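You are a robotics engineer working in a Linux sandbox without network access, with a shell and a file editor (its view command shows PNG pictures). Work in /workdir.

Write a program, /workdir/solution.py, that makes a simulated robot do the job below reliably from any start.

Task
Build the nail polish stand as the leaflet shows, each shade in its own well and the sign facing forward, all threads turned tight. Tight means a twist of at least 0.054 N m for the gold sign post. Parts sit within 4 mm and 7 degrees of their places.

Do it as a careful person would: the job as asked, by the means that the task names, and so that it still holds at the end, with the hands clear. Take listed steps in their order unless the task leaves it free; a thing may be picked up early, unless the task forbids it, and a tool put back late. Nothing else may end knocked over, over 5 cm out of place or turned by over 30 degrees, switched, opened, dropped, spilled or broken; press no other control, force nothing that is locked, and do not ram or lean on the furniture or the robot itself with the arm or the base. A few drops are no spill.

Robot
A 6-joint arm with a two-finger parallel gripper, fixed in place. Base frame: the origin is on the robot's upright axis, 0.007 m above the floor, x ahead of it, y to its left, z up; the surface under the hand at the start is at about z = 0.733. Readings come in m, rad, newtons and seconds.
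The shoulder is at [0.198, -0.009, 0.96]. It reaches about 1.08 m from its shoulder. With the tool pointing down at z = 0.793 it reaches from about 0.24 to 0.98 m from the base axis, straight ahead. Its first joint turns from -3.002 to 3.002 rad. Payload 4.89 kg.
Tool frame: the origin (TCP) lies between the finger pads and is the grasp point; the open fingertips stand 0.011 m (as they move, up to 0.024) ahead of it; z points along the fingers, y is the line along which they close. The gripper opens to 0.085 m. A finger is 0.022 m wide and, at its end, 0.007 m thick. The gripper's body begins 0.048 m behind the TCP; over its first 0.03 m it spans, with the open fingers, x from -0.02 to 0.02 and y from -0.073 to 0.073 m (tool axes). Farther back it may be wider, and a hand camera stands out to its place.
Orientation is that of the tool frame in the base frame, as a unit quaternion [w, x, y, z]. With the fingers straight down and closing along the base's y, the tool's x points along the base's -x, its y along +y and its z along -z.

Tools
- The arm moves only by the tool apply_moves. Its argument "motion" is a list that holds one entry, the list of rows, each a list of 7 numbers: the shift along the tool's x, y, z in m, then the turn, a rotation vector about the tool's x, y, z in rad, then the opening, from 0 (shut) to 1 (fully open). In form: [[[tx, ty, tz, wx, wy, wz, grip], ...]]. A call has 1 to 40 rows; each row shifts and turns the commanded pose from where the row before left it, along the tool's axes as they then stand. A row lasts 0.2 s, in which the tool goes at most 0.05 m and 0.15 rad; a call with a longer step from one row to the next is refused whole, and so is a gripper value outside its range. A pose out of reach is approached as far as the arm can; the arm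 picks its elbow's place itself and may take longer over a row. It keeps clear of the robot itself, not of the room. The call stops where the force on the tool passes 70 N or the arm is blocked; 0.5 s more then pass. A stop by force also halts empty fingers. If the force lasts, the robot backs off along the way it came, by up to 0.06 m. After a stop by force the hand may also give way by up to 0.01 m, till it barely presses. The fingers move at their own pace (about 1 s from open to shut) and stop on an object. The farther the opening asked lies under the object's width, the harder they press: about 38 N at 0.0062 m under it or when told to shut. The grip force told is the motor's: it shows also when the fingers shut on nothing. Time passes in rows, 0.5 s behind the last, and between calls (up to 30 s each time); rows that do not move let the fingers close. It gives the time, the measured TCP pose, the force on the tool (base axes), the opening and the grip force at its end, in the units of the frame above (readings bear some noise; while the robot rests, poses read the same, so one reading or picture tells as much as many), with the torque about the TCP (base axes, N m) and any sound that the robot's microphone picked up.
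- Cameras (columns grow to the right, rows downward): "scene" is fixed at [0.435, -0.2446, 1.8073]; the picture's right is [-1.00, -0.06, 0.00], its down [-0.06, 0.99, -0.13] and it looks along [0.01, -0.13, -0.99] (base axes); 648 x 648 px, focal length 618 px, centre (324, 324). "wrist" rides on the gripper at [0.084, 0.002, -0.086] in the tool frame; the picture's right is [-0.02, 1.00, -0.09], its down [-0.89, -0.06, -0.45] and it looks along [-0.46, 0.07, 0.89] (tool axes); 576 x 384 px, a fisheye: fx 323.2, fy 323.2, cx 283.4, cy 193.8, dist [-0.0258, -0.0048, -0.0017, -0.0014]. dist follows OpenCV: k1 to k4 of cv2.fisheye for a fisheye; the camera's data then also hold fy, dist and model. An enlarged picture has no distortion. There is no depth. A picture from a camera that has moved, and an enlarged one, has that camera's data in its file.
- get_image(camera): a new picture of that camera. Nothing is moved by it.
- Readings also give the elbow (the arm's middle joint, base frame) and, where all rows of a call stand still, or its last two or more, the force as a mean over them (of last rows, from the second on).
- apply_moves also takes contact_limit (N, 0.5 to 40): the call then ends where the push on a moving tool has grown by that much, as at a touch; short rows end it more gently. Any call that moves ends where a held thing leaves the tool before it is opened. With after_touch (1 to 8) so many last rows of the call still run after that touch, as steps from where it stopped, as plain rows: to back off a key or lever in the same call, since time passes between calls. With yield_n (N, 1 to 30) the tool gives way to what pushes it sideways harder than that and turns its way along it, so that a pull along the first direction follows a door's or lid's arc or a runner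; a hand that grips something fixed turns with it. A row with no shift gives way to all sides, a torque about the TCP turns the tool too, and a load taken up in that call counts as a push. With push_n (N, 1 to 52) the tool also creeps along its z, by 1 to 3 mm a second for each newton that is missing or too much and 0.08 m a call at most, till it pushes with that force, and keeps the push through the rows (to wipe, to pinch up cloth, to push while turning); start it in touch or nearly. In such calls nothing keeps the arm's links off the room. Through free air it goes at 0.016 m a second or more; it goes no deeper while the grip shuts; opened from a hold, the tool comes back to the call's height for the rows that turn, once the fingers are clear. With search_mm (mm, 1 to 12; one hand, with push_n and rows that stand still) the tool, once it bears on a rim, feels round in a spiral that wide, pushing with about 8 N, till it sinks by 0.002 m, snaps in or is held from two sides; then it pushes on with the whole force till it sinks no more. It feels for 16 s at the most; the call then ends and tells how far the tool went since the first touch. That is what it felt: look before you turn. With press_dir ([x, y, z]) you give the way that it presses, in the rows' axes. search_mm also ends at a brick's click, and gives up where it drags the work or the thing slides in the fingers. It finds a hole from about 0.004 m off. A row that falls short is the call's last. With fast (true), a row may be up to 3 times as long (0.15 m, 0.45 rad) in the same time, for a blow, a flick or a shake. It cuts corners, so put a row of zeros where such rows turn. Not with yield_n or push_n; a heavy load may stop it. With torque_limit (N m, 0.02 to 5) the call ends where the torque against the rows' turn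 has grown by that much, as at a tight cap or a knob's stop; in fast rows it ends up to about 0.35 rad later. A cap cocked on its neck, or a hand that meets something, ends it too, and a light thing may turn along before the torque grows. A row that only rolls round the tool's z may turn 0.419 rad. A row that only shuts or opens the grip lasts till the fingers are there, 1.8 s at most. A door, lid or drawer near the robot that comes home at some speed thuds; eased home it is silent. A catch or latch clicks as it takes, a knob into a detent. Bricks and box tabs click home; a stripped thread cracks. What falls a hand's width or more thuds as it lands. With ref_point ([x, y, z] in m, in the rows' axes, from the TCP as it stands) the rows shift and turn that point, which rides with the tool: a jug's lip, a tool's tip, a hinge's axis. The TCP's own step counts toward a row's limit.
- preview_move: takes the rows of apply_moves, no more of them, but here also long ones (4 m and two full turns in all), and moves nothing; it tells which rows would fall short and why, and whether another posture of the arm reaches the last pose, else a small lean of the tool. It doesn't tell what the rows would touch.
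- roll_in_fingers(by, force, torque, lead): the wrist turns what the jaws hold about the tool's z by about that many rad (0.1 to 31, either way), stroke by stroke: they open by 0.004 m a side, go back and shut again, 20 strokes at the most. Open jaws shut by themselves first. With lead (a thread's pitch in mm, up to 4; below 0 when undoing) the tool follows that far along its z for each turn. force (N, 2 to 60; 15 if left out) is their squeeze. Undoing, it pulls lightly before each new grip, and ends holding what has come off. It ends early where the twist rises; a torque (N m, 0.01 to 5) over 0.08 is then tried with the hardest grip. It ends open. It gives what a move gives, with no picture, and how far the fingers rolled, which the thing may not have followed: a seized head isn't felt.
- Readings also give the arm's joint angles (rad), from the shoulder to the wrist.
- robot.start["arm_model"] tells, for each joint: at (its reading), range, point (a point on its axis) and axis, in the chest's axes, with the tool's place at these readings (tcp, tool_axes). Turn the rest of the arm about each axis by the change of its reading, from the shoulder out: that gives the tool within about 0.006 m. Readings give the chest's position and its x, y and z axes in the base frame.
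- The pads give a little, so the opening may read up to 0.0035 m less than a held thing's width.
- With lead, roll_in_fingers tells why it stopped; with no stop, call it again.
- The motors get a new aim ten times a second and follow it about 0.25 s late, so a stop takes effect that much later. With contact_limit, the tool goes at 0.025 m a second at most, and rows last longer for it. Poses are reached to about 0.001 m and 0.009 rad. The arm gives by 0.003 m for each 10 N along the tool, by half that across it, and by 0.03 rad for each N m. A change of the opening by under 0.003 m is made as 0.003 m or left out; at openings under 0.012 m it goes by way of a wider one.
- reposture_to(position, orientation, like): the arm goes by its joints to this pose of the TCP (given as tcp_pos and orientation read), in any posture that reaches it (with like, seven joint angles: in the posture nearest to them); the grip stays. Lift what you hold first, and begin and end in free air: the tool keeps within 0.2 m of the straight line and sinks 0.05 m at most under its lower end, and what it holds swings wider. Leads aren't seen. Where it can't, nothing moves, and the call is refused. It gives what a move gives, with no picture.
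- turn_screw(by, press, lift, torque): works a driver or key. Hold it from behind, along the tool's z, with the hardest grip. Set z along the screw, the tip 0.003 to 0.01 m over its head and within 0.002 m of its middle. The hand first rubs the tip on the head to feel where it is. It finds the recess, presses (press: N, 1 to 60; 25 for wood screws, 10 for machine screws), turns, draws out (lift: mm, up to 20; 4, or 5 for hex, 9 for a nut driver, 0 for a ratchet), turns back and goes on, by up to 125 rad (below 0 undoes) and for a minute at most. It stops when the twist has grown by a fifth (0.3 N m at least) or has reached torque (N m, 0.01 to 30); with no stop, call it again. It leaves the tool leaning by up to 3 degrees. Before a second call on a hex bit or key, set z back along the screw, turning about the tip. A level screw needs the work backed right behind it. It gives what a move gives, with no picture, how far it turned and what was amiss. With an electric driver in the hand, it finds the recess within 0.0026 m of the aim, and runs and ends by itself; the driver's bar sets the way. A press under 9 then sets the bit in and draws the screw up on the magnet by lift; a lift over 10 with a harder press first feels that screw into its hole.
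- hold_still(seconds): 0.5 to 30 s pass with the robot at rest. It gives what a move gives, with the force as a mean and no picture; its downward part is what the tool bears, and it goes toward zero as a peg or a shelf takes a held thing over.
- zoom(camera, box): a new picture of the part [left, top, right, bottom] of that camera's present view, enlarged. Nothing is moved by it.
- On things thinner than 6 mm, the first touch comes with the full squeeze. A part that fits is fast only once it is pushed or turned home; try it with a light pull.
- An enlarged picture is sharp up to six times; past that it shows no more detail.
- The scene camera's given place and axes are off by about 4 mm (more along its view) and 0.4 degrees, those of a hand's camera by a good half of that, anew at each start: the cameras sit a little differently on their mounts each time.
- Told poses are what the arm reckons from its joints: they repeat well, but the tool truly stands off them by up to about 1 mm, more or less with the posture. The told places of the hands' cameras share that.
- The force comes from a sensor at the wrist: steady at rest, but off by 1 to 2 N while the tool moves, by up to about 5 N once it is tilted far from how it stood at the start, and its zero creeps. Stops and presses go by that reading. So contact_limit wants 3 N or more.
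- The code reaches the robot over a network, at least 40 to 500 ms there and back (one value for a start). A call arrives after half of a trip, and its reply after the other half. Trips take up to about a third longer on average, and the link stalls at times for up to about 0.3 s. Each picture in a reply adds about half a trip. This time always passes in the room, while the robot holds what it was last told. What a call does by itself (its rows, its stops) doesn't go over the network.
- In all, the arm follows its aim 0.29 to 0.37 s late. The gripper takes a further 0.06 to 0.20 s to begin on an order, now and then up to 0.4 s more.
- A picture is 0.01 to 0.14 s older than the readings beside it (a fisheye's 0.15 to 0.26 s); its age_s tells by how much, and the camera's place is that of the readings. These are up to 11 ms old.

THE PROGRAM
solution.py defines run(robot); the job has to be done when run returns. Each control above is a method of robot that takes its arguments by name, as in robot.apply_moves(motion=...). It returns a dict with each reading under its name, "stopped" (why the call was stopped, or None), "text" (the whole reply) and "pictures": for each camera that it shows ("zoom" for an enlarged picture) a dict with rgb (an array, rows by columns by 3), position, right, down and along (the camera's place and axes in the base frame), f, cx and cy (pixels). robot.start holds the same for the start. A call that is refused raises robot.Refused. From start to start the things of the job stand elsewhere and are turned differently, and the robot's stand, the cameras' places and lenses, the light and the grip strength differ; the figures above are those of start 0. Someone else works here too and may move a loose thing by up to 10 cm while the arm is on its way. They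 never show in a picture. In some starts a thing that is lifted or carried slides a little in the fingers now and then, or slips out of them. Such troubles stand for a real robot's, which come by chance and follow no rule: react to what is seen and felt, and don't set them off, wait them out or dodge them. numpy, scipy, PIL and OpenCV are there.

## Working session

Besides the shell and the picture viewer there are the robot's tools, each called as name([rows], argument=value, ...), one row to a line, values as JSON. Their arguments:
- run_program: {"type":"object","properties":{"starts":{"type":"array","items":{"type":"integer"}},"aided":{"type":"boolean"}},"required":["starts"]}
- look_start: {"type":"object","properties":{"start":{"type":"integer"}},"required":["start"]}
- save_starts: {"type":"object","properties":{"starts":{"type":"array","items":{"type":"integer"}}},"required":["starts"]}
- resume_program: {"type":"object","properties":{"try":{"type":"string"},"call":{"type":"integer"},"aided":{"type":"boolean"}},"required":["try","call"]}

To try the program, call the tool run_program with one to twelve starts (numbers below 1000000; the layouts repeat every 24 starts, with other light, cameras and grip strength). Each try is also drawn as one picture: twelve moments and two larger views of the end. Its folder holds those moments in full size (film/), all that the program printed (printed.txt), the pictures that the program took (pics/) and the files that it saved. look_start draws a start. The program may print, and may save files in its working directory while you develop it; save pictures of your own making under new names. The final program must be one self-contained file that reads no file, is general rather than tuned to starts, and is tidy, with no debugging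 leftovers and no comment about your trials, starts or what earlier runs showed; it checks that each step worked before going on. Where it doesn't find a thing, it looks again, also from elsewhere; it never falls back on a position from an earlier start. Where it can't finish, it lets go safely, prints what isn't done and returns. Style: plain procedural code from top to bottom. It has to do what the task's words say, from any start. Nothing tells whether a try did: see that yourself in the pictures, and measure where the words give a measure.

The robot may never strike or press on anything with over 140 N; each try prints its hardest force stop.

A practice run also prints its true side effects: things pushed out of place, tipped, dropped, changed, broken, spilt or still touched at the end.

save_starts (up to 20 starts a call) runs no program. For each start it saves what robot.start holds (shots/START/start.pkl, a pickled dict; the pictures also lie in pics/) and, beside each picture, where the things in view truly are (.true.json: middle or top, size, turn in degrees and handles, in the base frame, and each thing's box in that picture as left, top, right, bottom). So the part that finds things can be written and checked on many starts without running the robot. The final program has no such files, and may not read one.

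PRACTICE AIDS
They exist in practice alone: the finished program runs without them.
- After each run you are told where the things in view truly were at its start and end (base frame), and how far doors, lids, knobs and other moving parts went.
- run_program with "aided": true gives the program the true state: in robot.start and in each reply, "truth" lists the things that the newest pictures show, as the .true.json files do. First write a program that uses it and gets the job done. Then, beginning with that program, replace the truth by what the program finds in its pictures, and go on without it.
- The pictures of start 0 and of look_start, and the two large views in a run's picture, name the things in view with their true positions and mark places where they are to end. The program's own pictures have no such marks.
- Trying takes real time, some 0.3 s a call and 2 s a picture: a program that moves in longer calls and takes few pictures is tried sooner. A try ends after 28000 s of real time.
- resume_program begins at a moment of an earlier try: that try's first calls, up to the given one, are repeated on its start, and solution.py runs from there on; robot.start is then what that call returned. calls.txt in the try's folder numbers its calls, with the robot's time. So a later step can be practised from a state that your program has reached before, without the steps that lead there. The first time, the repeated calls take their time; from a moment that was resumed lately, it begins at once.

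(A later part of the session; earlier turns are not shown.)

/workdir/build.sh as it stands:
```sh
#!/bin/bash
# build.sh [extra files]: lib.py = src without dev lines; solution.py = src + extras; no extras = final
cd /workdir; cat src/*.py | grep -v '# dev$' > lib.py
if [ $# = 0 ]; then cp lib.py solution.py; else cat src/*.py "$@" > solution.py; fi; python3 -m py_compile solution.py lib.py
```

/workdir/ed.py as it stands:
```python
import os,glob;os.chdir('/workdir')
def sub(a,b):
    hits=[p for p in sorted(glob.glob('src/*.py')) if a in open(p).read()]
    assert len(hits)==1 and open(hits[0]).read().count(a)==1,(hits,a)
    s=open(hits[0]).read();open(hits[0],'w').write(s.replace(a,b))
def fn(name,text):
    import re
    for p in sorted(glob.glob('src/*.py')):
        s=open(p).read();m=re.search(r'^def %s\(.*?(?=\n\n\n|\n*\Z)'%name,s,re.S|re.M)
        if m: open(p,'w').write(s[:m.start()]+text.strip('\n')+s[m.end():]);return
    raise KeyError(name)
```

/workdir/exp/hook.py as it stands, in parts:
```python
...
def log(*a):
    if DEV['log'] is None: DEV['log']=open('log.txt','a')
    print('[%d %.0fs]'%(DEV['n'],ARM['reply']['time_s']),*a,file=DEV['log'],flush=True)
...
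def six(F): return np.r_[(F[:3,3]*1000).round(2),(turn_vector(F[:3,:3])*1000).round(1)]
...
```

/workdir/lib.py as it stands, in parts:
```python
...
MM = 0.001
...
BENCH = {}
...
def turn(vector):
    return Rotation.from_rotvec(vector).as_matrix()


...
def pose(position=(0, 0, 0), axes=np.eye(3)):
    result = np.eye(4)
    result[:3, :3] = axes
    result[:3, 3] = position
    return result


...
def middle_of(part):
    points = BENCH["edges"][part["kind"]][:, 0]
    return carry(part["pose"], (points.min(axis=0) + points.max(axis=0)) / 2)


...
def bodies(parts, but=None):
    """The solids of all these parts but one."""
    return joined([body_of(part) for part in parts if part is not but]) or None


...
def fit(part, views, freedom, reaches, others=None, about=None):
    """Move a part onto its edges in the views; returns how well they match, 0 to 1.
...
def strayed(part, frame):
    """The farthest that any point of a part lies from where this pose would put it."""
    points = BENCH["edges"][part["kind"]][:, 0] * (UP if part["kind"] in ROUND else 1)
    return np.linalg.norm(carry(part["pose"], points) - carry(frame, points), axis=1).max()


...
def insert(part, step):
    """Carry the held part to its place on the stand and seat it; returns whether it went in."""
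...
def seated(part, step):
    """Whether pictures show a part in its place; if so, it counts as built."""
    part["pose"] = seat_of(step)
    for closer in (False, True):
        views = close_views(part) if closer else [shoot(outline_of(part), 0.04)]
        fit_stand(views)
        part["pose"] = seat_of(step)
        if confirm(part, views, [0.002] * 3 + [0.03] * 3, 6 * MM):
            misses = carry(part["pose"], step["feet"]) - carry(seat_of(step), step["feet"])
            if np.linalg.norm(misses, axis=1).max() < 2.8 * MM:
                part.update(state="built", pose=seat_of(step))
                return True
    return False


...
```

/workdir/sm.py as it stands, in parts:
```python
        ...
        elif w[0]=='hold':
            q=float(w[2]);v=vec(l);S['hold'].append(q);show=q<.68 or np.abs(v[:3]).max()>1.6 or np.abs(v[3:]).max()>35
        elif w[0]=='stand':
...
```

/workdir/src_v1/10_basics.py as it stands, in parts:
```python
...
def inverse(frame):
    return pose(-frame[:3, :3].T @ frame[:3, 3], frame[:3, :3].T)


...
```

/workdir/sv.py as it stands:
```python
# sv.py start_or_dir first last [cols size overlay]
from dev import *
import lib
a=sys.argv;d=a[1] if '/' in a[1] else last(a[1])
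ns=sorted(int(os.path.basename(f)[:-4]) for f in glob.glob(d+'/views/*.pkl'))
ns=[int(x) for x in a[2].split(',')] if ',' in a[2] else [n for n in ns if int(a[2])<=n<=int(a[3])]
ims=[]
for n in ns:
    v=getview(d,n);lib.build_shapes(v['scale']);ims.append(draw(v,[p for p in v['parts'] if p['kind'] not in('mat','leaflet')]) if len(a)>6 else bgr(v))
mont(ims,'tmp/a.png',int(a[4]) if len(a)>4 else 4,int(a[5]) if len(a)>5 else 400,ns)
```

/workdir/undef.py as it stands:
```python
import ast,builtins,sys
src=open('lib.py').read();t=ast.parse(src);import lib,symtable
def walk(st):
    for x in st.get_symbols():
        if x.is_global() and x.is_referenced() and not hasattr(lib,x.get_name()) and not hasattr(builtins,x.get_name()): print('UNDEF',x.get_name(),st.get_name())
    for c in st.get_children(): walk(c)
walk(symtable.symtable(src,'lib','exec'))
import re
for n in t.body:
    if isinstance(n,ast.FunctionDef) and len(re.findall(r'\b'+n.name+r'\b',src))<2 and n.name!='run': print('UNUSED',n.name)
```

```bash
cd /workdir; python3 sm.py 1 17
```

```text
===== /workdir/runs/022_start1
   rail 3 [0.86, 0.83, 0.81];   post 2 [0.88, 0.87, 0.32, 0.42];   side 2 [0.81, 0.75];   bottle 12 [0.87, 0.87, 0.82, 0.81, 0.79, 0.77, 0.75, 0.74, 0.74, 0.74, 0.71, 0.55, 0.33, 0.34];   sign 1 [0.87, 0.38]
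[138 597s] stand 138 0.86 [ -1.87 0.42 -0.08 -0. -0. -22.1 ] <right post
[155 635s] agrip_width: 0.0056|the tool went since the first touch: [0.0001, 0.0012, -0.0102]|stopped in row 2: it sank and bears again, or is held from two sides <left side
[177 685s] agrip_width: 0.0056|the tool went since the first touch: [0.0003, 0.0006, -0.0003] <right side
[261 887s] hold 261 0.64 [ 0.05 -0.01 -0.04 -0.3 1.5 0. ] 0.0137 <white bottle
[280 928s] hold 280 0.64 [ 0.05 0. -0.03 -0.2 1.6 -0. ] 0.0137 <grey bottle
[299 970s] hold 299 0.66 [ 0.07 0.02 -0.24 0. 5.1 -0. ] 0.0137 <brown bottle
[319 1015s] hold 319 0.62 [ 0.05 -0. -0.04 0. 2.1 0. ] 0.0137 <black bottle
[340 1058s] hold 340 0.64 [ 0.1 -0.03 -0.02 -0.1 3.1 0. ] 0.0133 <green bottle
[360 1102s] hold 360 0.62 [ 0.02 -0.01 -0.13 0. 2.4 0. ] 0.0137 <teal bottle
[379 1140s] hold 379 0.64 [ 0.05 -0.01 -0.08 -0.2 2.2 0. ] 0.0137 <blue bottle
[398 1180s] hold 398 0.66 [ 0.07 -0.03 0.07 -0.3 1.2 0. ] 0.0137 <purple bottle
[418 1222s] hold 418 0.66 [ 0.07 -0.03 -0.06 -0.1 2.6 0. ] 0.0133 <red bottle
[421 1229s] STEP orange bottle 0 [-397.4 -1.5 -15.6] False cost 0.85 total 7.24 spare 0.016 [190.9 -35.6 -3.5] 
[436 1272s] STEP orange bottle 1 [190.8 -34.4 -3.5] False cost 1.11 total 4.27 spare 0.016 [333.3 -26.2 -15.4] 
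[450 1309s] STEP orange bottle 2 [333.7 -26.6 -15.4] True cost 0.00 total 0.04 spare 0.016  
[467 1345s] hold 467 0.66 [ 0.1 -0.04 -0.05 -0.2 3.4 -0. ] 0.0137 <orange bottle
[486 1385s] hold 486 0.62 [ 0.01 0. -0.01 -0.2 0.5 -0. ] 0.0137 <yellow bottle
[505 1427s] hold 505 0.64 [ 0.03 -0.01 -0. -0. 0.9 0. ] 0.0137 <pink bottle
[508 1434s] STEP sign 0 [-213.5 149.7 -19.8] True cost 1.10 total 1.22 spare 0.028  
[528 1480s] glance sign 528 0.73 [ -0. -3.37 1.16 -31.9 -10.1 3.8 ] <sign
[534 1499s] glance sign 530 0.62 [-0.26 0.58 0.83 -9. -3.2 -1.8 ] <sign
R18.3 R7.54 0.20 0.13 R18.5 R7.08 0.17 0.12 | glance 0.62/0.88; hold 0.62/0.82; stand 0.80/0.91; gap post 4.20/4.30; gap side 0.15/0.48; gap rail 0.25/0.35; gap bottle -0.40/0.25; gap sign 0.75/0.75 [534 1499s] SAVE step real 1821 cpu 76
===== /workdir/runs/022_start17
   rail 3 [0.88, 0.88, 0.86];   post 2 [0.91, 0.9, 0.26];   side 2 [0.86, 0.85, 0.32];   bottle 12 [0.89, 0.89, 0.84, 0.85, 0.83, 0.82, 0.81, 0.8, 0.79, 0.79, 0.75, 0.64, 0.51];   sign 1 [0.69, 0.44, 0.31]
[104 354s] stand 104 0.92 [ -2.45 1.14 0.05 -0. -0. -17.6 ] <left post
[112 372s] aheard: thud|stopped in row 22: the held thing left the tool <right post
[112 377s] FLY stopped in row 22: the held thing left the tool [ 0.42 1.03 -61.61 1.3 5.6 -2.2 ] [ 0.4043 -0.6857 1.037 ] <right post
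[114 383s] FIND AGAIN post [ 58.8 70.5 117.5] <right post
   post 1 [0.89]
[124 408s] found post 0.89 [83. 68.2 0.2] [ 0.3789 -0.6833 0.8586] [0. 0. 1.] <right post
[124 408s] STEP right post 1 [83. 68.2 -0. ] True cost 0.02 total 0.02 spare 0.016  
[243 756s] astopped in row 7: the held thing left the tool <back rail
[243 759s] FLY stopped in row 7: the held thing left the tool [ -250.48 -43.7 4.8 4.1 4.9 -2942.3 ] [ 0.2076 -0.6196 0.9272] <back rail
[245 765s] FIND AGAIN rail [249.9 -7.9 130. ] <back rail
[255 793s] STEP back rail 1 [250.5 -7.6 -15.6] True cost 0.04 total 0.10 spare 0.016  
[292 877s] hold 292 0.65 [ 0.05 -0.07 -0.08 -0.1 2.8 0. ] 0.014 <white bottle
[311 915s] hold 311 0.66 [ 0.17 0.1 -0.19 -0.1 5.9 -0. ] 0.014 <grey bottle
[333 960s] hold 333 0.65 [-0.01 -0.04 -0. 0.3 -0.2 -0. ] 0.014 <brown bottle
[352 1001s] hold 352 0.63 [ 0.05 -0.03 -0.07 0.6 1.9 0. ] 0.0144 <black bottle
[382 1062s] heard: thud|stopped in row 9: the held thing left the tool <teal bottle
[382 1064s] FLY stopped in row 9: the held thing left the tool [ 104.91 40.03 -27.47 -1. -1.1 -346.8 ] [ 0.5122 -0.492 0.9718] <teal bottle
[384 1070s] FIND AGAIN teal bottle [ -61.9 -114.8 133.4] <teal bottle
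[394 1096s] STEP teal bottle 1 [ -62.1 -112.9 -16. ] True cost 0.03 total 0.05 spare 0.016  
[410 1129s] hold 410 0.64 [ 0.05 -0.05 -0.04 0. 2.5 -0. ] 0.014 <teal bottle
[448 1206s] hold 448 0.66 [ 0.07 -0.05 -0.05 0.1 2.7 0. ] 0.0144 <purple bottle
[529 1370s] STEP sign 0 [-50.9 145.2 -17.6] False cost 0.15 total 6.37 spare 0.016 [262.2 -71.9 -5.1] 
[544 1414s] STEP sign 1 [262.2 -72.9 -5.1] False cost 0.76 total 3.92 spare 0.016 [ 276. -123.4 -16.9] 
[558 1453s] STEP sign 2 [ 276.3 -123.5 -16.9] True cost 0.03 total 0.07 spare 0.016  
R18.3 R2.30 0.09 0.01 R18.3 R2.21 0.20 0.01 | glance 0.73/0.88; hold 0.63/0.83; stand 0.78/0.91; gap post 3.60/3.70; gap side -0.35/0.03; gap rail -0.15/-0.05; gap bottle -1.30/-0.55; gap sign -0.40/-0.40 [577 1492s] SAVE step real 1768 cpu 87
```

View /workdir/runs/022_start1/film.png

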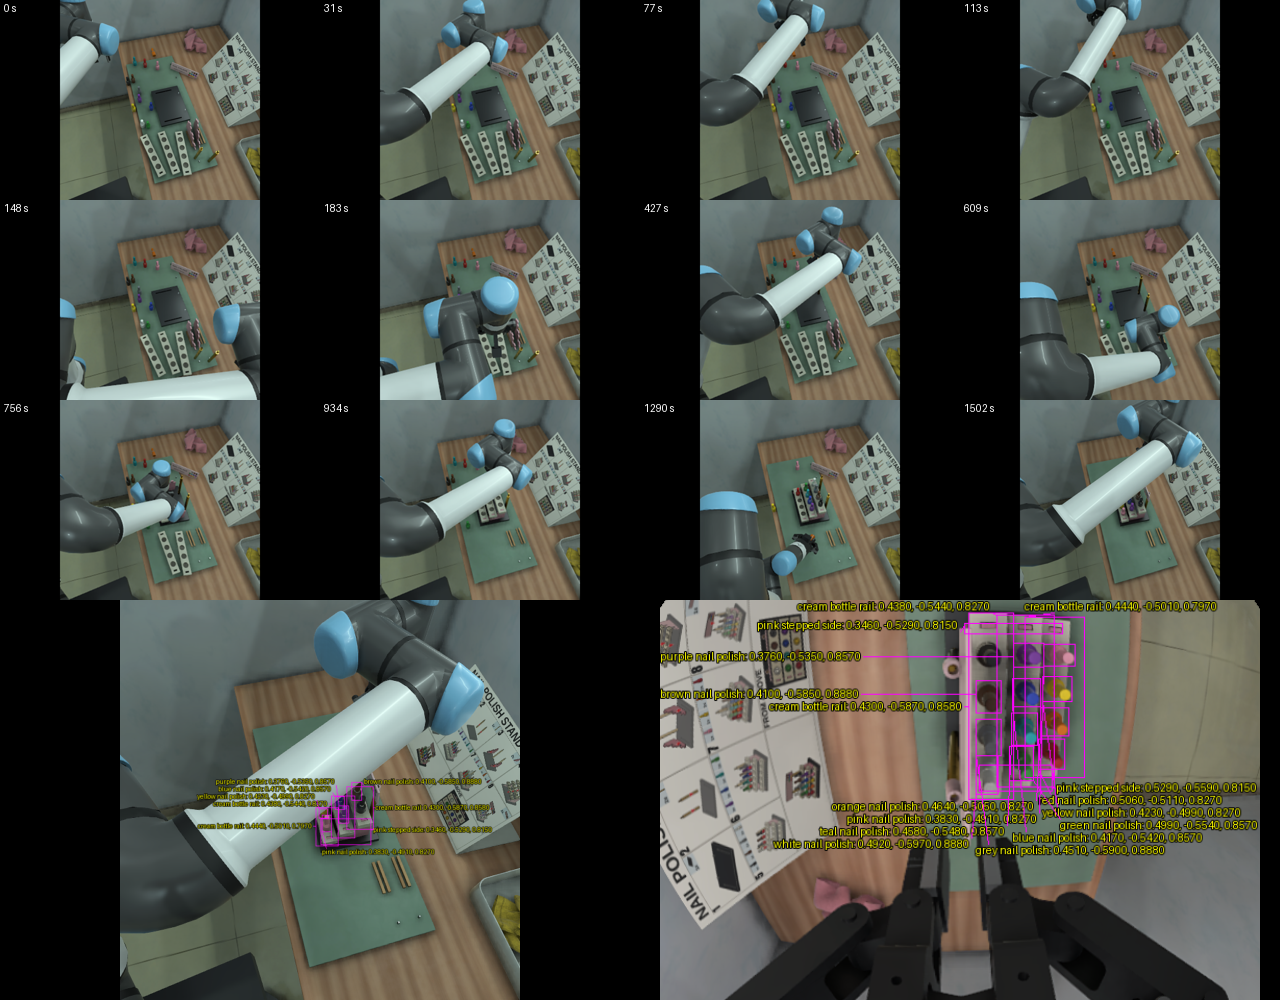

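```bash
cd /workdir && cp -r src src_v3 && sed -i "s/show=q<.68 or np.abs(v\[:3\]).max()>1.6 or np.abs(v\[3:\]).max()>35/show=q<(.58 if kind=='bottle' else .68) or np.abs(v[:3]).max()>1.6 or np.abs(v[3:]).max()>35/" sm.py; sed -n '/STEP sign 0/,$p' runs/022_start1/log.txt | tr -s ' ' | cut -c1-120; grep -B3 -A6 'since the first touch: \[0.0003' runs/022_start1/log.txt | tr -s ' ' | cut -c1-330;  python3 sv.py runs/022_start1 528,530,532,534 0 4 400 1
```

```text
[508 1434s] STEP sign 0 [-213.5 149.7 -19.8] True cost 1.10 total 1.22 spare 0.028 
[511 1445s] glance sign 511 0.91 [-0.33 0.37 0.03 0.3 0.4 -2.5 ]
[513 1450s] glance sign 513 0.85 [-0.33 0.3 0.02 0.1 0.1 -0.6 ]
[514 1453s] shut 0.0048 0.004454502195153467 [-0.2, 1.4, 1.7]
[516 1457s] hold 516 0.85 [ 0.31 -0.49 0.04 0.7 -0. 5.3 ] 0.0048
[518 1463s] hold 518 0.86 [-0. -0.04 -0.15 -3.3 3.6 -0.5 ] 0.0048
[519 1463s] stand 519 0.85 [ 0.28 0.46 -0.14 0. -0. -0.4 ]
[521 1466s] hold 521 0.88 [ 0.01 -0.03 0.09 -0.8 -3.3 -0.3 ] 0.0048
[522 1466s] stand 522 0.87 [-0.16 -0.23 -0.07 0. -0. 1.3 ]
[523 1470s] miss [ 0.15 -0.17 0.15 -0.36]
[524 1474s] pressed [-0.7 0.47 0.57 4.2 2.9 1.6 ] [0.1, 0.8, 0.4] True
[525 1474s] hold 525 0.88 [ 0.02 0.01 -0.09 0. 1.4 0.2 ] 0.0048
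[525 1474s] gaps [0.8 0.7]
[528 1480s] stand 528 0.8 [ 0.06 -0.03 -0.01 0. -0. -0. ]
[528 1480s] glance sign 528 0.73 [ -0. -3.37 1.16 -31.9 -10.1 3.8 ]
[534 1499s] stand 530 0.83 [ 0.17 0.05 -0.25 0. -0. -0.9 ]
[534 1499s] glance sign 530 0.62 [-0.26 0.58 0.83 -9. -3.2 -1.8 ]
[534 1499s] SAVE step real 1821 cpu 76
[174 682s] miss [-0.52 0.49 -0.72 0.49]
[175 683s] miss [0.52 0.34 0.31 0.34]
[176 685s] pressed [-0.12 -0.3 9.26 -1.1 -3.6 -2.1 ] [0.4, 0.8, -0.7] True
[177 685s] apply_moves {'push_n': 8, 'search_mm': 4, 'press_dir': [0.0036995042664282993, 0.011058518158566757, 0.9999320091107795]} wrist_force: [0.0, -3.1, 3.0]|mean force: [-0.23, 0.66, 7.18]|ft_torque: [-0.23, -0.04, -0.27]|grip_width: 0.0056|the tool went since the first touch: [0.0003, 0.0006, -0.0003]
[179 705s] hold 179 0.85 [-0.02 0.01 -0.37 -0.6 6.6 2.7 ] 0.0056
[179 705s] gaps [0.1 0.2]
[182 712s] stand 182 0.86 [ 0.27 0.46 0.16 0. -0. -10. ]
[182 712s] glance side 182 0.9 [-0.1 -0.79 -0.04 -1. -1.3 3. ]
[182 712s] SAVE step real 926 cpu 59
[182 712s] STEP front rail 0 [ 252.1 -151.5 -14.4] True cost 0.00 total 0.25 spare 0.016 
```

View /workdir/tmp/a.png

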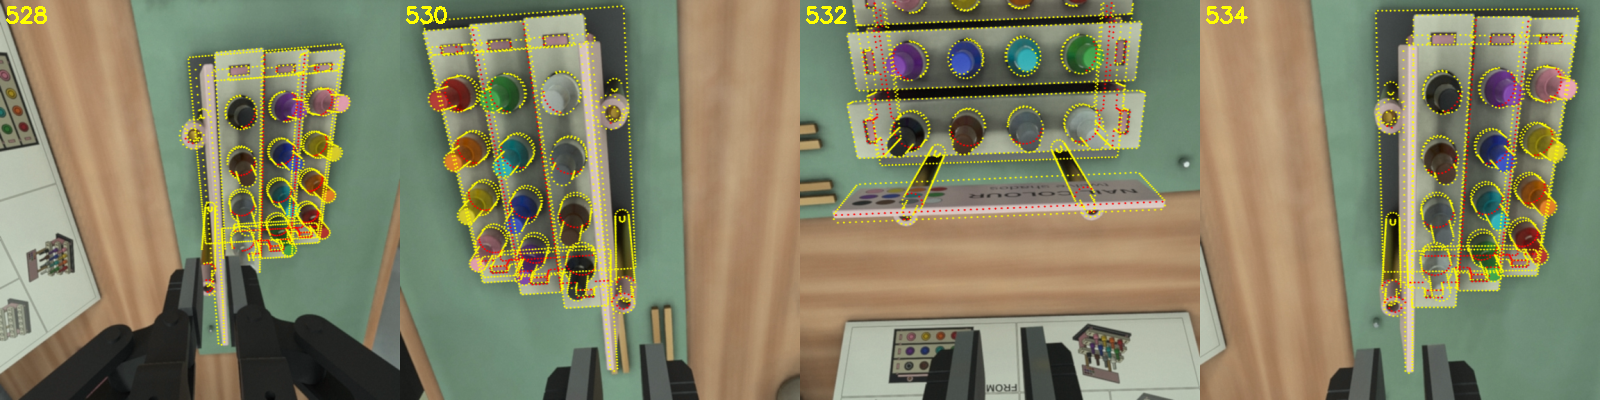

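```bash
cd /workdir; ls -d src_v3; grep -c '.58 if kind' sm.py; for d in 020_start0 020_start4 022_start17; do grep 'glance sign' runs/$d/log.txt | tail -2 | tr -s ' '; done; grep -E 'twist|roll_in' runs/022_start17/log.txt runs/022_start1/log.txt | cut -d: -f2- | tr -s ' ' | cut -c1-330
```

```text
src_v3
1
[527 1295s] glance sign 527 0.69 [ 0.32 -2.02 0.38 1.8 1.1 -10.5 ]
[533 1308s] glance sign 529 0.92 [ 0.13 0.28 1. 53.1 -1.1 0. ]
[736 1639s] glance sign 736 0.9 [-0.39 0.08 -0. -0. 0. 0.9 ]
[757 1672s] glance sign 757 0.81 [ 0.17 -2.06 0.89 -15.4 -3.4 4.3 ]
[562 1464s] glance sign 562 0.91 [-0.03 0.09 0. 0. -0. -0.9 ]
[577 1492s] glance sign 577 0.73 [ 0.52 -0.04 -1.47 -21.3 -18.9 -1. ]
[94 239s] roll_in_fingers {'by': 25, 'force': 4, 'torque': 0.025, 'lead': 0.8} wrist_force: [0.8, 1.1, -0.1]|mean force: [0.53, 1.05, -0.23]|ft_torque: [-0.17, 0.1, -0.01]|grip_width: 0.02|fingers rolled: 18.326|strokes: 7
[95 310s] roll_in_fingers {'by': 25, 'force': 4, 'torque': 0.025, 'lead': 0.8} wrist_force: [0.6, 0.4, 0.1]|mean force: [0.49, 0.41, 0.16]|ft_torque: [-0.06, 0.07, 0.0]|grip_width: 0.02|fingers rolled: 2.304|strokes: 3|stopped: the twist at the wrist rose to the torque asked for
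[98 343s] twist 0.0756 0.08659968748370557 True [-0.03, 0.06, 0.02] [-0.04, 0.09, -0.05]
[101 349s] twist 0.0999 0.010130935600198381 True [-0.06, 0.11, 0.01] [-0.07, 0.03, -0.05]
[142 440s] roll_in_fingers {'by': 25, 'force': 4, 'torque': 0.025, 'lead': 0.8} wrist_force: [1.3, -0.2, 0.6]|mean force: [1.1, 0.0, 0.43]|ft_torque: [0.02, 0.18, 0.01]|grip_width: 0.02|fingers rolled: 18.326|strokes: 7
[143 512s] roll_in_fingers {'by': 25, 'force': 4, 'torque': 0.025, 'lead': 0.8} wrist_force: [0.8, 0.3, 0.1]|mean force: [0.9, 0.33, 0.1]|ft_torque: [-0.05, 0.12, -0.02]|grip_width: 0.0208|fingers rolled: 2.217|strokes: 3|stopped: the twist at the wrist rose to the torque asked for
[146 547s] twist 0.0756 0.2000379336985386 True [-0.06, 0.13, -0.02] [-0.04, 0.13, 0.07]
[149 552s] twist 0.0999 0.0121376919368429 True [-0.01, 0.15, 0.02] [0.03, 0.13, -0.06]
[100 288s] roll_in_fingers {'by': 25, 'force': 4, 'torque': 0.025, 'lead': 0.8} wrist_force: [0.2, 0.1, 0.0]|mean force: [0.01, -0.09, -0.05]|ft_torque: [0.02, 0.02, 0.03]|grip_width: 0.02|fingers rolled: 18.326|strokes: 7
[101 357s] roll_in_fingers {'by': 25, 'force': 4, 'torque': 0.025, 'lead': 0.8} wrist_force: [-0.5, 0.1, -0.7]|mean force: [-0.5, 0.38, -0.35]|ft_torque: [0.03, -0.07, 0.02]|grip_width: 0.02|fingers rolled: 7.54|strokes: 5|stopped: the twist at the wrist rose to the torque asked for
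[104 413s] twist 0.0756 0.19661561399793837 True [-0.01, -0.06, -0.01] [-0.06, 0.01, -0.06]
[107 421s] twist 0.0999 0.13162732969664073 True [-0.04, -0.03, -0.03] [0.04, 0.0, 0.08]
[128 463s] roll_in_fingers {'by': 25, 'force': 4, 'torque': 0.025, 'lead': 0.8} wrist_force: [0.3, 0.0, -0.2]|mean force: [0.08, 0.17, -0.11]|ft_torque: [0.02, 0.03, 0.04]|grip_width: 0.02|fingers rolled: 18.5|strokes: 7
[129 528s] roll_in_fingers {'by': 25, 'force': 4, 'torque': 0.025, 'lead': 0.8} wrist_force: [0.1, 0.0, 0.5]|mean force: [-0.12, 0.2, 0.35]|ft_torque: [0.01, 0.02, 0.04]|grip_width: 0.02|fingers rolled: 7.086|strokes: 5|stopped: the twist at the wrist rose to the torque asked for
[132 583s] twist 0.0756 0.17220148595254436 True [-0.02, 0.0, 0.05] [-0.05, 0.04, -0.02]
[135 592s] twist 0.0999 0.12362961176392812 True [-0.01, 0.07, 0.05] [-0.02, 0.02, -0.03]
```

```bash
cd /workdir && export OMP_NUM_THREADS=1 OPENBLAS_NUM_THREADS=1 && cat > tmp/e.py <<'E'
import sys;sys.path.insert(0,'/workdir')
from ed import *
fn("confirm",'''
def confirm(part, views, freedom, slack, leans=(0,)):
    """Refit a part if the views show it about where it should be; returns whether they do."""
    guesses = [dict(part, pose=part["pose"] @ pose(axes=turn([lean, 0, 0]))) for lean in leans]
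    for guess in guesses:
        guess["match"] = fit(guess, views, freedom, (0.006, 0.003, 0.002), bodies(BENCH["parts"], part),
                             pose(middle_of(part)))
    seen = max(guesses, key=lambda guess: guess["match"])
    log("  glance", part["name"], views[0]["n"], round(seen["match"], 2), six(inverse(part["pose"]) @ seen["pose"]))  # dev
    there = seen["match"] > 0.5 and strayed(seen, part["pose"]) < slack
    if there:
        part.update(seen)
    return there
''')
sub("[0.002] * 3 + [0.03] * 3, 6 * MM):","[0.002] * 3 + [0.03] * 3, 6 * MM, (0, 0.055)):")
sub('''    """Whether pictures show a part in its place; if so, it counts as built."""''','''    """Whether pictures show a part in its place, upright or leaning in its play; if so, it is built."""''')
E
python3 tmp/e.py; ./build.sh exp/hook.py; python3 undef.py
```

```text
(no output)
```

run_program(starts=[40,32,39,33])

```text
start 40: the program ran to its end; ended at 1226 s after 492 calls; force stops 0; side effects: none; picture: runs/023_start40/film.png
truly, at the start (base frame, m): pink stepped side middle [0.297, -0.572, 0.814], turned -91.0 degrees; pink stepped side middle [0.297, -0.629, 0.814], turned -91.0 degrees; cream bottle rail middle [0.266, -0.36, 0.771], turned 0.0 degrees; cream bottle rail middle [0.249, -0.447, 0.771], turned 3.0 degrees; cream bottle rail middle [0.275, -0.522, 0.771], turned -6.0 degrees; red nail polish middle [0.752, -0.385, 0.799], turned 58.0 degrees; orange nail polish middle [0.489, -0.353, 0.799], turned -40.0 degrees; yellow nail polish middle [0.668, -0.469, 0.799], turned -35.0 degrees; pink nail polish middle [0.698, -0.569, 0.799], turned -27.0 degrees; green nail polish middle [0.577, -0.407, 0.799], turned -20.0 degrees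; teal nail polish middle [0.565, -0.36, 0.799], turned -57.0 degrees; blue nail polish middle [0.879, -0.567, 0.799], turned -108.0 degrees; purple nail polish middle [0.878, -0.353, 0.799], turned 21.0 degrees; white nail polish middle [0.792, -0.359, 0.799], turned -119.0 degrees; grey nail polish middle [0.811, -0.406, 0.799], turned 35.0 degrees; brown nail polish middle [0.882, -0.426, 0.799], turned -132.0 degrees
truly, at the end (base frame, m): pink stepped side middle [0.621, -0.519, 0.818], turned 179.0 degrees; pink stepped side middle [0.426, -0.516, 0.818], turned 179.0 degrees; cream bottle rail middle [0.525, -0.472, 0.799], turned -1.0 degrees; cream bottle rail middle [0.523, -0.564, 0.863], turned 179.0 degrees; cream bottle rail middle [0.524, -0.518, 0.831], turned -1.0 degrees; red nail polish middle [0.59, -0.474, 0.831], turned 1.0 degrees; orange nail polish middle [0.546, -0.473, 0.831], turned -84.0 degrees; yellow nail polish middle [0.502, -0.472, 0.831], turned -118.0 degrees; pink nail polish middle [0.459, -0.471, 0.831], turned 36.0 degrees; green nail polish middle [0.59, -0.52, 0.862], turned -54.0 degrees; teal nail polish middle [0.546, -0.519, 0.862], turned -104.0 degrees; blue nail polish middle [0.502, -0.518, 0.862], turned -133.0 degrees; purple nail polish middle [0.458, -0.517, 0.862], turned -46.0 degrees; white nail polish middle [0.589, -0.565, 0.894], turned 155.0 degrees; grey nail polish middle [0.546, -0.565, 0.894], turned 44.0 degrees; brown nail polish middle [0.502, -0.564, 0.894], turned 164.0 degrees
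The stand is built.

start 32: the program ran to its end; ended at 1212 s after 501 calls; force stops 0; side effects: none; picture: runs/023_start32/film.png
truly, at the start (base frame, m): pink stepped side middle [0.103, -0.637, 0.806], turned -97.0 degrees; pink stepped side middle [0.096, -0.691, 0.806], turned -97.0 degrees; cream bottle rail middle [0.084, -0.43, 0.765], turned -5.0 degrees; cream bottle rail middle [0.096, -0.495, 0.765], turned -8.0 degrees; cream bottle rail middle [0.091, -0.552, 0.765], turned -8.0 degrees; red nail polish middle [0.406, -0.518, 0.791], turned -117.0 degrees; orange nail polish middle [0.285, -0.447, 0.791], turned 77.0 degrees; yellow nail polish middle [0.229, -0.431, 0.791], turned -131.0 degrees; pink nail polish middle [0.674, -0.505, 0.791], turned 122.0 degrees; green nail polish middle [0.354, -0.499, 0.791], turned 133.0 degrees; teal nail polish middle [0.308, -0.415, 0.779], turned 120.0 degrees; blue nail polish middle [0.577, -0.667, 0.791], turned 102.0 degrees; purple nail polish middle [0.454, -0.448, 0.791], turned 56.0 degrees; white nail polish middle [0.544, -0.604, 0.791], turned 63.0 degrees; grey nail polish middle [0.471, -0.614, 0.791], turned 131.0 degrees; brown nail polish middle [0.667, -0.608, 0.791], turned 160.0 degrees
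truly, at the end (base frame, m): pink stepped side middle [0.239, -0.587, 0.81], turned 167.0 degrees; pink stepped side middle [0.421, -0.629, 0.81], turned 167.0 degrees; cream bottle rail middle [0.339, -0.565, 0.792], turned 167.0 degrees; cream bottle rail middle [0.329, -0.608, 0.822], turned 167.0 degrees; cream bottle rail middle [0.32, -0.651, 0.853], turned -13.0 degrees; red nail polish middle [0.401, -0.579, 0.822], turned -150.0 degrees; orange nail polish middle [0.359, -0.569, 0.822], turned 58.0 degrees; yellow nail polish middle [0.319, -0.56, 0.822], turned -146.0 degrees; pink nail polish middle [0.278, -0.551, 0.822], turned 67.0 degrees; green nail polish middle [0.391, -0.622, 0.852], turned 105.0 degrees; teal nail polish middle [0.35, -0.612, 0.852], turned 135.0 degrees; blue nail polish middle [0.309, -0.602, 0.852], turned 64.0 degrees; purple nail polish middle [0.269, -0.594, 0.852], turned 15.0 degrees; white nail polish middle [0.381, -0.665, 0.883], turned 27.0 degrees; grey nail polish middle [0.34, -0.655, 0.883], turned 93.0 degrees; brown nail polish middle [0.299, -0.646, 0.883], turned -155.0 degrees
The stand is built.

start 39: the program ran to its end; ended at 1197 s after 491 calls; force stops 0; side effects: none; picture: runs/023_start39/film.png
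truly, at the start (base frame, m): pink stepped side middle [0.52, 0.126, 0.802], turned -4.0 degrees; pink stepped side middle [0.573, 0.123, 0.802], turned -4.0 degrees; cream bottle rail middle [0.325, 0.103, 0.762], turned 87.0 degrees; cream bottle rail middle [0.388, 0.108, 0.762], turned 94.0 degrees; cream bottle rail middle [0.577, -0.095, 0.756], turned 139.0 degrees; red nail polish middle [0.295, 0.468, 0.775], turned 38.0 degrees; orange nail polish middle [0.398, 0.706, 0.787], turned -163.0 degrees; yellow nail polish middle [0.56, 0.665, 0.787], turned -178.0 degrees; pink nail polish middle [0.488, 0.529, 0.787], turned 119.0 degrees; green nail polish middle [0.364, 0.446, 0.787], turned -134.0 degrees; teal nail polish middle [0.294, 0.419, 0.775], turned -91.0 degrees; blue nail polish middle [0.321, 0.308, 0.787], turned -94.0 degrees; purple nail polish middle [0.402, 0.506, 0.787], turned 45.0 degrees; white nail polish middle [0.343, 0.529, 0.787], turned 166.0 degrees; grey nail polish middle [0.348, 0.734, 0.775], turned 112.0 degrees; brown nail polish middle [0.338, 0.611, 0.787], turned -93.0 degrees
truly, at the end (base frame, m): pink stepped side middle [0.494, 0.438, 0.806], turned -102.0 degrees; pink stepped side middle [0.455, 0.259, 0.806], turned -102.0 degrees; cream bottle rail middle [0.516, 0.339, 0.848], turned 78.0 degrees; cream bottle rail middle [0.475, 0.349, 0.818], turned -102.0 degrees; cream bottle rail middle [0.433, 0.357, 0.788], turned -102.0 degrees; red nail polish middle [0.445, 0.418, 0.817], turned -22.0 degrees; orange nail polish middle [0.436, 0.378, 0.817], turned 132.0 degrees; yellow nail polish middle [0.428, 0.338, 0.817], turned 125.0 degrees; pink nail polish middle [0.421, 0.297, 0.817], turned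 74.0 degrees; green nail polish middle [0.487, 0.409, 0.847], turned 160.0 degrees; teal nail polish middle [0.479, 0.369, 0.847], turned -142.0 degrees; blue nail polish middle [0.47, 0.328, 0.847], turned -135.0 degrees; purple nail polish middle [0.461, 0.288, 0.847], turned -16.0 degrees; white nail polish middle [0.529, 0.399, 0.877], turned 99.0 degrees; grey nail polish middle [0.521, 0.359, 0.877], turned 59.0 degrees; brown nail polish middle [0.512, 0.319, 0.877], turned -72.0 degrees
The stand is built.

start 33: the program ran to its end; ended at 1628 s after 664 calls; force stops 0; side effects: none; picture: runs/023_start33/film.png
truly, at the start (base frame, m): pink stepped side middle [0.489, -0.308, 0.797], turned -46.0 degrees; pink stepped side middle [0.529, -0.348, 0.797], turned -46.0 degrees; cream bottle rail middle [0.32, -0.186, 0.755], turned 45.0 degrees; cream bottle rail middle [0.356, -0.234, 0.755], turned 42.0 degrees; cream bottle rail middle [0.428, -0.469, 0.755], turned -42.0 degrees; red nail polish middle [0.508, -0.063, 0.782], turned 167.0 degrees; orange nail polish middle [0.681, 0.091, 0.782], turned 93.0 degrees; yellow nail polish middle [0.75, 0.242, 0.782], turned -171.0 degrees; pink nail polish middle [0.512, 0.03, 0.782], turned 7.0 degrees; green nail polish middle [0.779, 0.18, 0.782], turned 92.0 degrees; teal nail polish middle [0.617, 0.135, 0.782], turned -88.0 degrees; blue nail polish middle [0.73, 0.045, 0.782], turned 32.0 degrees; purple nail polish middle [0.872, 0.119, 0.782], turned -6.0 degrees; white nail polish middle [0.582, 0.006, 0.782], turned 21.0 degrees; grey nail polish middle [0.47, -0.038, 0.782], turned 114.0 degrees; brown nail polish middle [0.854, 0.069, 0.782], turned 156.0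 degrees
truly, at the end (base frame, m): pink stepped side middle [0.54, -0.167, 0.802], turned -137.0 degrees; pink stepped side middle [0.684, -0.035, 0.802], turned -138.0 degrees; cream bottle rail middle [0.642, -0.135, 0.846], turned -138.0 degrees; cream bottle rail middle [0.611, -0.101, 0.814], turned -137.0 degrees; cream bottle rail middle [0.581, -0.067, 0.783], turned 42.0 degrees; red nail polish middle [0.63, -0.023, 0.814], turned 149.0 degrees; orange nail polish middle [0.597, -0.052, 0.814], turned 49.0 degrees; yellow nail polish middle [0.564, -0.082, 0.814], turned 125.0 degrees; pink nail polish middle [0.532, -0.111, 0.814], turned -21.0 degrees; green nail polish middle [0.659, -0.056, 0.846], turned 47.0 degrees; teal nail polish middle [0.628, -0.086, 0.846], turned -136.0 degrees; blue nail polish middle [0.595, -0.115, 0.846], turned -9.0 degrees; purple nail polish middle [0.563, -0.145, 0.846], turned -49.0 degrees; white nail polish middle [0.69, -0.09, 0.878], turned -13.0 degrees; grey nail polish middle [0.658, -0.121, 0.878], turned 147.0 degrees; brown nail polish middle [0.626, -0.15, 0.878], turned 114.0 degrees
The stand is built.
```

```bash
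cd /workdir; python3 sm.py 40 32 39 33
```

```text
===== /workdir/runs/023_start40
   rail 3 [0.9, 0.89, 0.87];   post 2 [0.86, 0.85, 0.5, 0.47];   side 2 [0.82, 0.8, 0.36, 0.33];   bottle 12 [0.86, 0.87, 0.86, 0.82, 0.82, 0.81, 0.79, 0.77, 0.78, 0.75, 0.77, 0.64, 0.35, 0.33];   sign 1 [0.83, 0.42]
[140 536s] hold 140 0.85 [-0.75 -0.1 6.33 0.7 29.5 3.8 ] 0.006 <left side
[170 587s] agrip_width: 0.006|the tool went since the first touch: [0.0004, -0.0004, -0.0001] <right side
[175 612s] stand 175 0.83 [-0.09 1.62 0.03 0. -0. -7.8 ] <right side
[272 807s] hold 272 0.68 [ 0.57 0.09 1.99 -0.3 -4.8 -0. ] 0.0139 <grey bottle
[469 1178s] STEP sign 0 [-268.5 111.8 -16.5] True cost 1.25 total 1.56 spare 0.028  
[491 1223s] glance sign 491 0.86 [-0.02 0.28 0.01 31.8 1.7 1.7 ] <sign
R18.3 R3.56 0.34 0.01 R18.5 R3.56 0.20 0.13 | glance 0.72/0.88; hold 0.62/0.82; stand 0.80/0.91; gap post 4.20/4.35; gap side 0.05/0.88; gap rail -0.35/-0.35; gap bottle -0.80/-0.60; gap sign -0.55/-0.55 [491 1223s] SAVE step real 1801 cpu 72
===== /workdir/runs/023_start32
   rail 3 [0.89, 0.88, 0.88];   post 2 [0.88, 0.87, 0.28];   side 2 [0.83, 0.83, 0.32, 0.28];   bottle 12 [0.91, 0.86, 0.84, 0.84, 0.84, 0.83, 0.8, 0.79, 0.77, 0.77, 0.72, 0.7, 0.35, 0.36];   sign 1 [0.81]
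[92 214s] REGRASP [ -21.22 0.21 144.96 -2646.7 1532.1 -205.9 ] <left post
[109 375s] stand 109 0.8 [ -1.38 -2.12 -0.02 -0. 0. -28.7 ] <left post
[127 406s] REGRASP [ -21.37 -0.14 145.04 -2411.4 1854.3 -183.3 ] <right post
[144 556s] stand 144 0.92 [ -4.95 2.28 0. -0. 0. -83.4 ] <right post
[500 1209s] glance sign 500 0.89 [-0.12 0.63 0.49 54.2 6.4 0.6 ] <sign
R18.3 R11.1 0.14 0.01 R18.3 R11.2 0.18 0.01 | glance 0.83/0.89; hold 0.61/0.82; stand 0.77/0.91; gap post 4.90/4.95; gap side -0.25/-0.20; gap rail -0.50/-0.45; gap bottle -0.80/-0.40; gap sign -0.90/-0.90 [500 1209s] SAVE step real 1562 cpu 75
===== /workdir/runs/023_start39
   rail 3 [0.83, 0.8, 0.8];   post 2 [0.85, 0.85, 0.34, 0.32];   side 2 [0.8, 0.79, 0.39, 0.3];   bottle 12 [0.87, 0.85, 0.85, 0.81, 0.8, 0.79, 0.77, 0.77, 0.75, 0.73, 0.71, 0.64, 0.35, 0.31];   sign 1 [0.76, 0.43]
[103 344s] stand 103 0.84 [ -5.37 -5.92 0. 0. -0. -79.5 ] <left post
[121 377s] agrip_width: 0.0129|the tool went since the first touch: [-0.0006, -0.0032, -0.007]|stopped in row 2: it sank and bears again, or is held from two sides <right post
[134 504s] stand 134 0.89 [ -2.04 2.38 -0.05 0. 0. -68.8 ] <right post
[207 660s] hold 207 0.96 [ 0.02 -0.1 4.52 0.9 0.6 0.8 ] 0.0372 <middle rail
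[217 674s] STEP back rail 0 [ 269.7 -104. -15.8] True cost 0.89 total 1.16 spare 0.016  
R18.3 R3.52 0.27 0.00 R18.5 R3.15 0.27 0.02 | glance 0.76/0.88; hold 0.62/0.82; stand 0.75/0.90; gap post 3.60/3.65; gap side 0.25/0.50; gap rail -0.50/-0.25; gap bottle -0.80/-0.25; gap sign 0.00/0.00 [490 1194s] SAVE step real 1514 cpu 78
===== /workdir/runs/023_start33
   rail 3 [0.86, 0.84, 0.83];   post 2 [0.84, 0.83, 0.37, 0.32];   side 2 [0.82, 0.81, 0.4, 0.34];   bottle 12 [0.88, 0.86, 0.85, 0.83, 0.83, 0.81, 0.79, 0.76, 0.75, 0.75, 0.7, 0.63];   sign 1 [0.78]
[146 565s] hold 146 0.86 [-0.69 -0.15 3.41 -2.6 36.1 -0.1 ] 0.006 <left side
[162 595s] aheard: thud|stopped in row 13: the held thing left the tool <right side
[162 599s] FLY stopped in row 13: the held thing left the tool [ -26.74 -61.98 -32.68 1.7 -3.9 -828.2 ] [ 0.5187 -0.2449 0.9013] <right side
[164 604s] FIND AGAIN side [164.8 19.8 77.2] <right side
   side 1 [0.82, 0.42, 0.36]
[174 630s] found side 0.82 [203.1 8.5 -8. ] [ 0.4759 -0.212 0.7587] [0.99 0.09 0.09] <right side
[174 630s] STEP right side 1 [203.1 8.5 -8.7] True cost 0.65 total 1.20 spare 0.009  
[183 660s] hold 183 0.88 [ 2.7 -0.09 -0.09 2.1 -2. 1.3 ] 0.016 <right side
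[240 775s] astopped in row 11: the held thing left the tool <back rail
[242 783s] FIND AGAIN rail [ 263.4 -155.3 13.7] <back rail
[253 812s] STEP back rail 1 [ 264. -156.5 -16. ] True cost 0.18 total 0.30 spare 0.016  
[516 1316s] stopped in row 6: the held thing left the tool <sign
[516 1318s] FLY stopped in row 6: the held thing left the tool [-117.49 -108.15 144.32 -2. -4.2 349.6 ] [ 0.8195 -0.16 0.8854] <sign
[518 1323s] FIND AGAIN sign [-114.1 181. 77.1] <sign
   sign 1 [0.8]
[528 1350s] found sign 0.8 [-125.9 201.4 -15.8] [ 0.8276 -0.1555 0.743 ] [0. 1. 0.] <sign
[528 1350s] STEP sign 1 [-125.9 201.4 -15.7] False cost 0.04 total 6.04 spare 0.016 [-283.8 -79.4 -3.1] 
[543 1395s] STEP sign 2 [-283.5 -78.1 -3.1] False cost 0.89 total 3.95 spare 0.016 [ 272.3 -126.2 -15. ] 
[558 1431s] STEP sign 3 [ 272.6 -125.8 -15. ] True cost 0.15 total 0.21 spare 0.016  
[565 1447s] hold 565 0.88 [ 2.03 -0.26 -1.69 -0.2 -85.2 1.2 ] 0.0048 <sign
[576 1465s] gaps [5.9 7.5] <sign
[583 1475s] gaps [6.8 7.5] <sign
[586 1478s] stand 586 0.45 [-3.78 4.69 -0.04 0. 0. 14.6 ] <sign
[591 1486s] gaps [7.2 7.2] <sign
[594 1489s] stand 594 0.4 [-3.79 1.96 0.14 0. -0. 14.8 ] <sign
[597 1494s] gaps [14.8 15.4] <sign
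[600 1496s] stand 600 0.42 [-2.49 2.75 0.09 -0. 0. 13.4 ] <sign
[603 1500s] gaps [17.7 17.3] <sign
[606 1503s] stand 606 0.41 [ 0.31 3.39 0.16 0. -0. 13.1 ] <sign
[609 1507s] gaps [26.2 26.7] <sign
[612 1509s] stand 612 0.8 [ -2.88 -0.73 0.14 0. -0. -25.2 ] <sign
[617 1517s] gaps [10.7 11.8] <sign
[625 1528s] gaps [11. 11.8] <sign
[627 1539s] FLY None [ 1.49 1.86 11.34 -28.6 8.6 1.7 ] [ 0.3285 -0.2077 0.8097] <sign
[634 1559s] FIND AGAIN sign [-233. -107. -16.4] <sign
[644 1586s] STEP sign 4 [-231.6 -107.8 -16.4] True cost 0.15 total 0.19 spare 0.016  
[654 1610s] stand 654 0.83 [-1.97 -3. 0.06 0. -0. -1.6 ] <sign
R18.5 R7.95 0.26 0.02 R18.3 R8.06 0.21 0.01 | glance 0.76/0.89; hold 0.61/0.84; stand 0.40/0.89; gap post 4.70/4.70; gap side 0.35/0.38; gap rail -0.55/0.15; gap bottle -0.40/0.10; gap sign -1.20/-1.20 [663 1625s] SAVE step real 2231 cpu 95
```

```bash
cd /workdir; sed -n '/STEP sign 3/,$p' runs/023_start33/log.txt | grep -v miss | tr -s ' ' | cut -c1-110; python3 sv.py runs/023_start33 565,570,576,585,594,609,612,663 0 4 400 1
```

```text
[558 1431s] STEP sign 3 [ 272.6 -125.8 -15. ] True cost 0.15 total 0.21 spare 0.016 
[560 1437s] glance sign 560 0.83 [-0.16 0.13 0. 0. -0. 2. ]
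[562 1441s] glance sign 562 0.8 [-0.01 0.13 0. 0. -0. 1.7 ]
[563 1444s] shut 0.0048 0.004678354160384425 [0.3, 0.0, 0.0]
[565 1447s] hold 565 0.88 [ 2.03 -0.26 -1.69 -0.2 -85.2 1.2 ] 0.0048
[567 1453s] hold 567 0.9 [-0.03 0.2 -0.31 1.1 6.9 -1.6 ] 0.0048
[568 1453s] stand 568 0.75 [ 0.02 -0.7 0.42 0. -0. -4.2 ]
[570 1456s] hold 570 0.9 [-0.01 0.08 -0.06 1.2 1.3 -0.5 ] 0.0048
[571 1456s] stand 571 0.76 [-0.11 0.5 0.59 0. -0. 4.4 ]
[575 1465s] pressed [ 0.18 0.77 6.68 7. -11.5 -4.4 ] [-0.1, -1.2, 1.0] True
[576 1465s] hold 576 0.9 [-0.01 0.03 -0.02 -0.5 0.5 -1.6 ] 0.0048
[576 1465s] gaps [5.9 7.5]
[578 1468s] hold 578 0.9 [ 0.01 0.01 -0.04 0.3 -0.4 0.6 ] 0.0048
[579 1468s] stand 579 0.77 [-1.25 -0.68 0.27 0. -0. 2.1 ]
[582 1475s] pressed [-0.06 0.36 6.87 5.1 -1.7 3.5 ] [0.9, -0.8, 0.4] True
[583 1475s] hold 583 0.9 [ 0. -0.01 0.01 -0.7 0. -1.6 ] 0.0048
[583 1475s] gaps [6.8 7.5]
[585 1478s] hold 585 0.89 [ 0.01 -0.12 -0.33 -7. 1.6 1.2 ] 0.0048
[586 1478s] stand 586 0.45 [-3.78 4.69 -0.04 0. 0. 14.6 ]
[590 1486s] pressed [-0.35 -0.87 7.62 -4.1 6.6 -2.5 ] [1.3, -0.2, -1.8] True
[591 1486s] hold 591 0.9 [ 0.01 0.03 0.41 3.6 -1.7 -0.4 ] 0.0048
[591 1486s] gaps [7.2 7.2]
[593 1489s] hold 593 0.88 [ -0.02 -0.14 -0.43 -10.1 3.8 -1.4 ] 0.0053
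[594 1489s] stand 594 0.4 [-3.79 1.96 0.14 0. -0. 14.8 ]
[596 1494s] pressed [ 0.1 0.23 15.1 -18.5 -0.2 -4.9 ] [0.3, 0.0, -17.3] True
[597 1494s] hold 597 0.89 [-0.02 -0.05 0.27 -0.7 -0.2 0.9 ] 0.0053
[597 1494s] gaps [14.8 15.4]
[599 1496s] hold 599 0.9 [-0.09 -0.02 0.15 -3.6 4.3 -1.1 ] 0.0053
[600 1496s] stand 600 0.42 [-2.49 2.75 0.09 -0. 0. 13.4 ]
[602 1500s] pressed [-0.07 -1.04 17.72 -5.3 9.1 3.4 ] [0.3, 0.1, -16.5] True
[603 1500s] hold 603 0.9 [-0.02 0.02 0.35 3.8 -1. 0.9 ] 0.0048
[603 1500s] gaps [17.7 17.3]
[605 1503s] hold 605 0.9 [-0.02 -0.04 -0.13 -3.7 2.1 -0.3 ] 0.0053
[606 1503s] stand 606 0.41 [ 0.31 3.39 0.16 0. -0. 13.1 ]
[608 1507s] pressed [ -0.6 -0.57 26.4 -25.1 -1.2 3.6 ] [0.2, -0.5, -1.3] True
[609 1507s] hold 609 0.9 [ 0.01 0.06 0.28 9.8 -2. 2. ] 0.0048
[609 1507s] gaps [26.2 26.7]
[611 1509s] hold 611 0.89 [ 0.01 0.13 -0.01 5.1 -1.7 0.3 ] 0.0048
[612 1509s] stand 612 0.8 [ -2.88 -0.73 0.14 0. -0. -25.2 ]
[616 1517s] pressed [ 0.97 1.03 11.2 -1.6 -3.6 2.2 ] [2.1, 1.5, -1.9] True
[617 1517s] hold 617 0.9 [ 0.06 0.12 -0.03 3.3 -3.2 0.4 ] 0.0048
[617 1517s] gaps [10.7 11.8]
[619 1520s] hold 619 0.9 [ 0.05 0.02 -0.14 0.7 -2.2 -0.2 ] 0.0048
[620 1520s] stand 620 0.81 [-0.24 0.06 -0.04 0. -0. 0. ]
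[624 1528s] pressed [-1.23 -2.03 10.93 0.2 -4.9 2. ] [1.1, -2.3, -1.9] True
[625 1528s] hold 625 0.9 [ 0.01 -0.03 -0.11 -1.6 0.3 -1.8 ] 0.0048
[625 1528s] gaps [11. 11.8]
[627 1539s] FLY None [ 1.49 1.86 11.34 -28.6 8.6 1.7 ] [ 0.3285 -0.2077 0.8097]
[630 1550s] hold 630 0.83 [ 0.01 -0.29 -0.42 -6.5 4. 0.1 ] 0.0048
[632 1554s] pressed [ 1.33 0.95 8.04 3.2 -11.3 -0.9 ] [0.6, -0.5, 1.6] True
[634 1559s] FIND AGAIN sign [-233. -107. -16.4]
[644 1586s] below [0.89, 0.89]
[644 1586s] STEP sign 4 [-231.6 -107.8 -16.4] True cost 0.15 total 0.19 spare 0.016 
[646 1592s] glance sign 646 0.91 [ 0.6 0.24 0. 0. -0. -0.1 ]
[648 1596s] glance sign 648 0.89 [ 0.04 0.07 0. 0. -0. -0.2 ]
[649 1598s] shut 0.0048 0.004678354160384425 [0.6, -0.5, 0.2]
[651 1602s] hold 651 0.84 [ 0.16 -0.64 -0.43 -5.6 -0.5 -5.5 ] 0.0048
[653 1610s] hold 653 0.86 [-0.13 0.27 0.79 4.9 0.9 -1. ] 0.0048
[654 1610s] stand 654 0.83 [-1.97 -3. 0.06 0. -0. -1.6 ]
[656 1613s] hold 656 0.81 [-0.17 0.03 0.41 1. 3.5 0.1 ] 0.0048
[657 1613s] stand 657 0.8 [ 0.05 -0.08 0. 0. -0. 0.2 ]
[659 1620s] pressed [-0.72 0.35 -1.06 3. 0.9 1.8 ] [1.5, -0.6, 0.9] True
[660 1620s] hold 660 0.8 [-0.05 0.02 0.31 -0. 1. 0.6 ] 0.0048
[660 1620s] gaps [-1.3 -1.1]
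[663 1625s] stand 663 0.77 [-0.18 -0. 0.03 0. -0. 0.5 ]
[663 1625s] glance sign 663 0.89 [-0.16 0.31 0.14 1.2 -7.5 0.4 ]
[663 1625s] SAVE step real 2231 cpu 95
```

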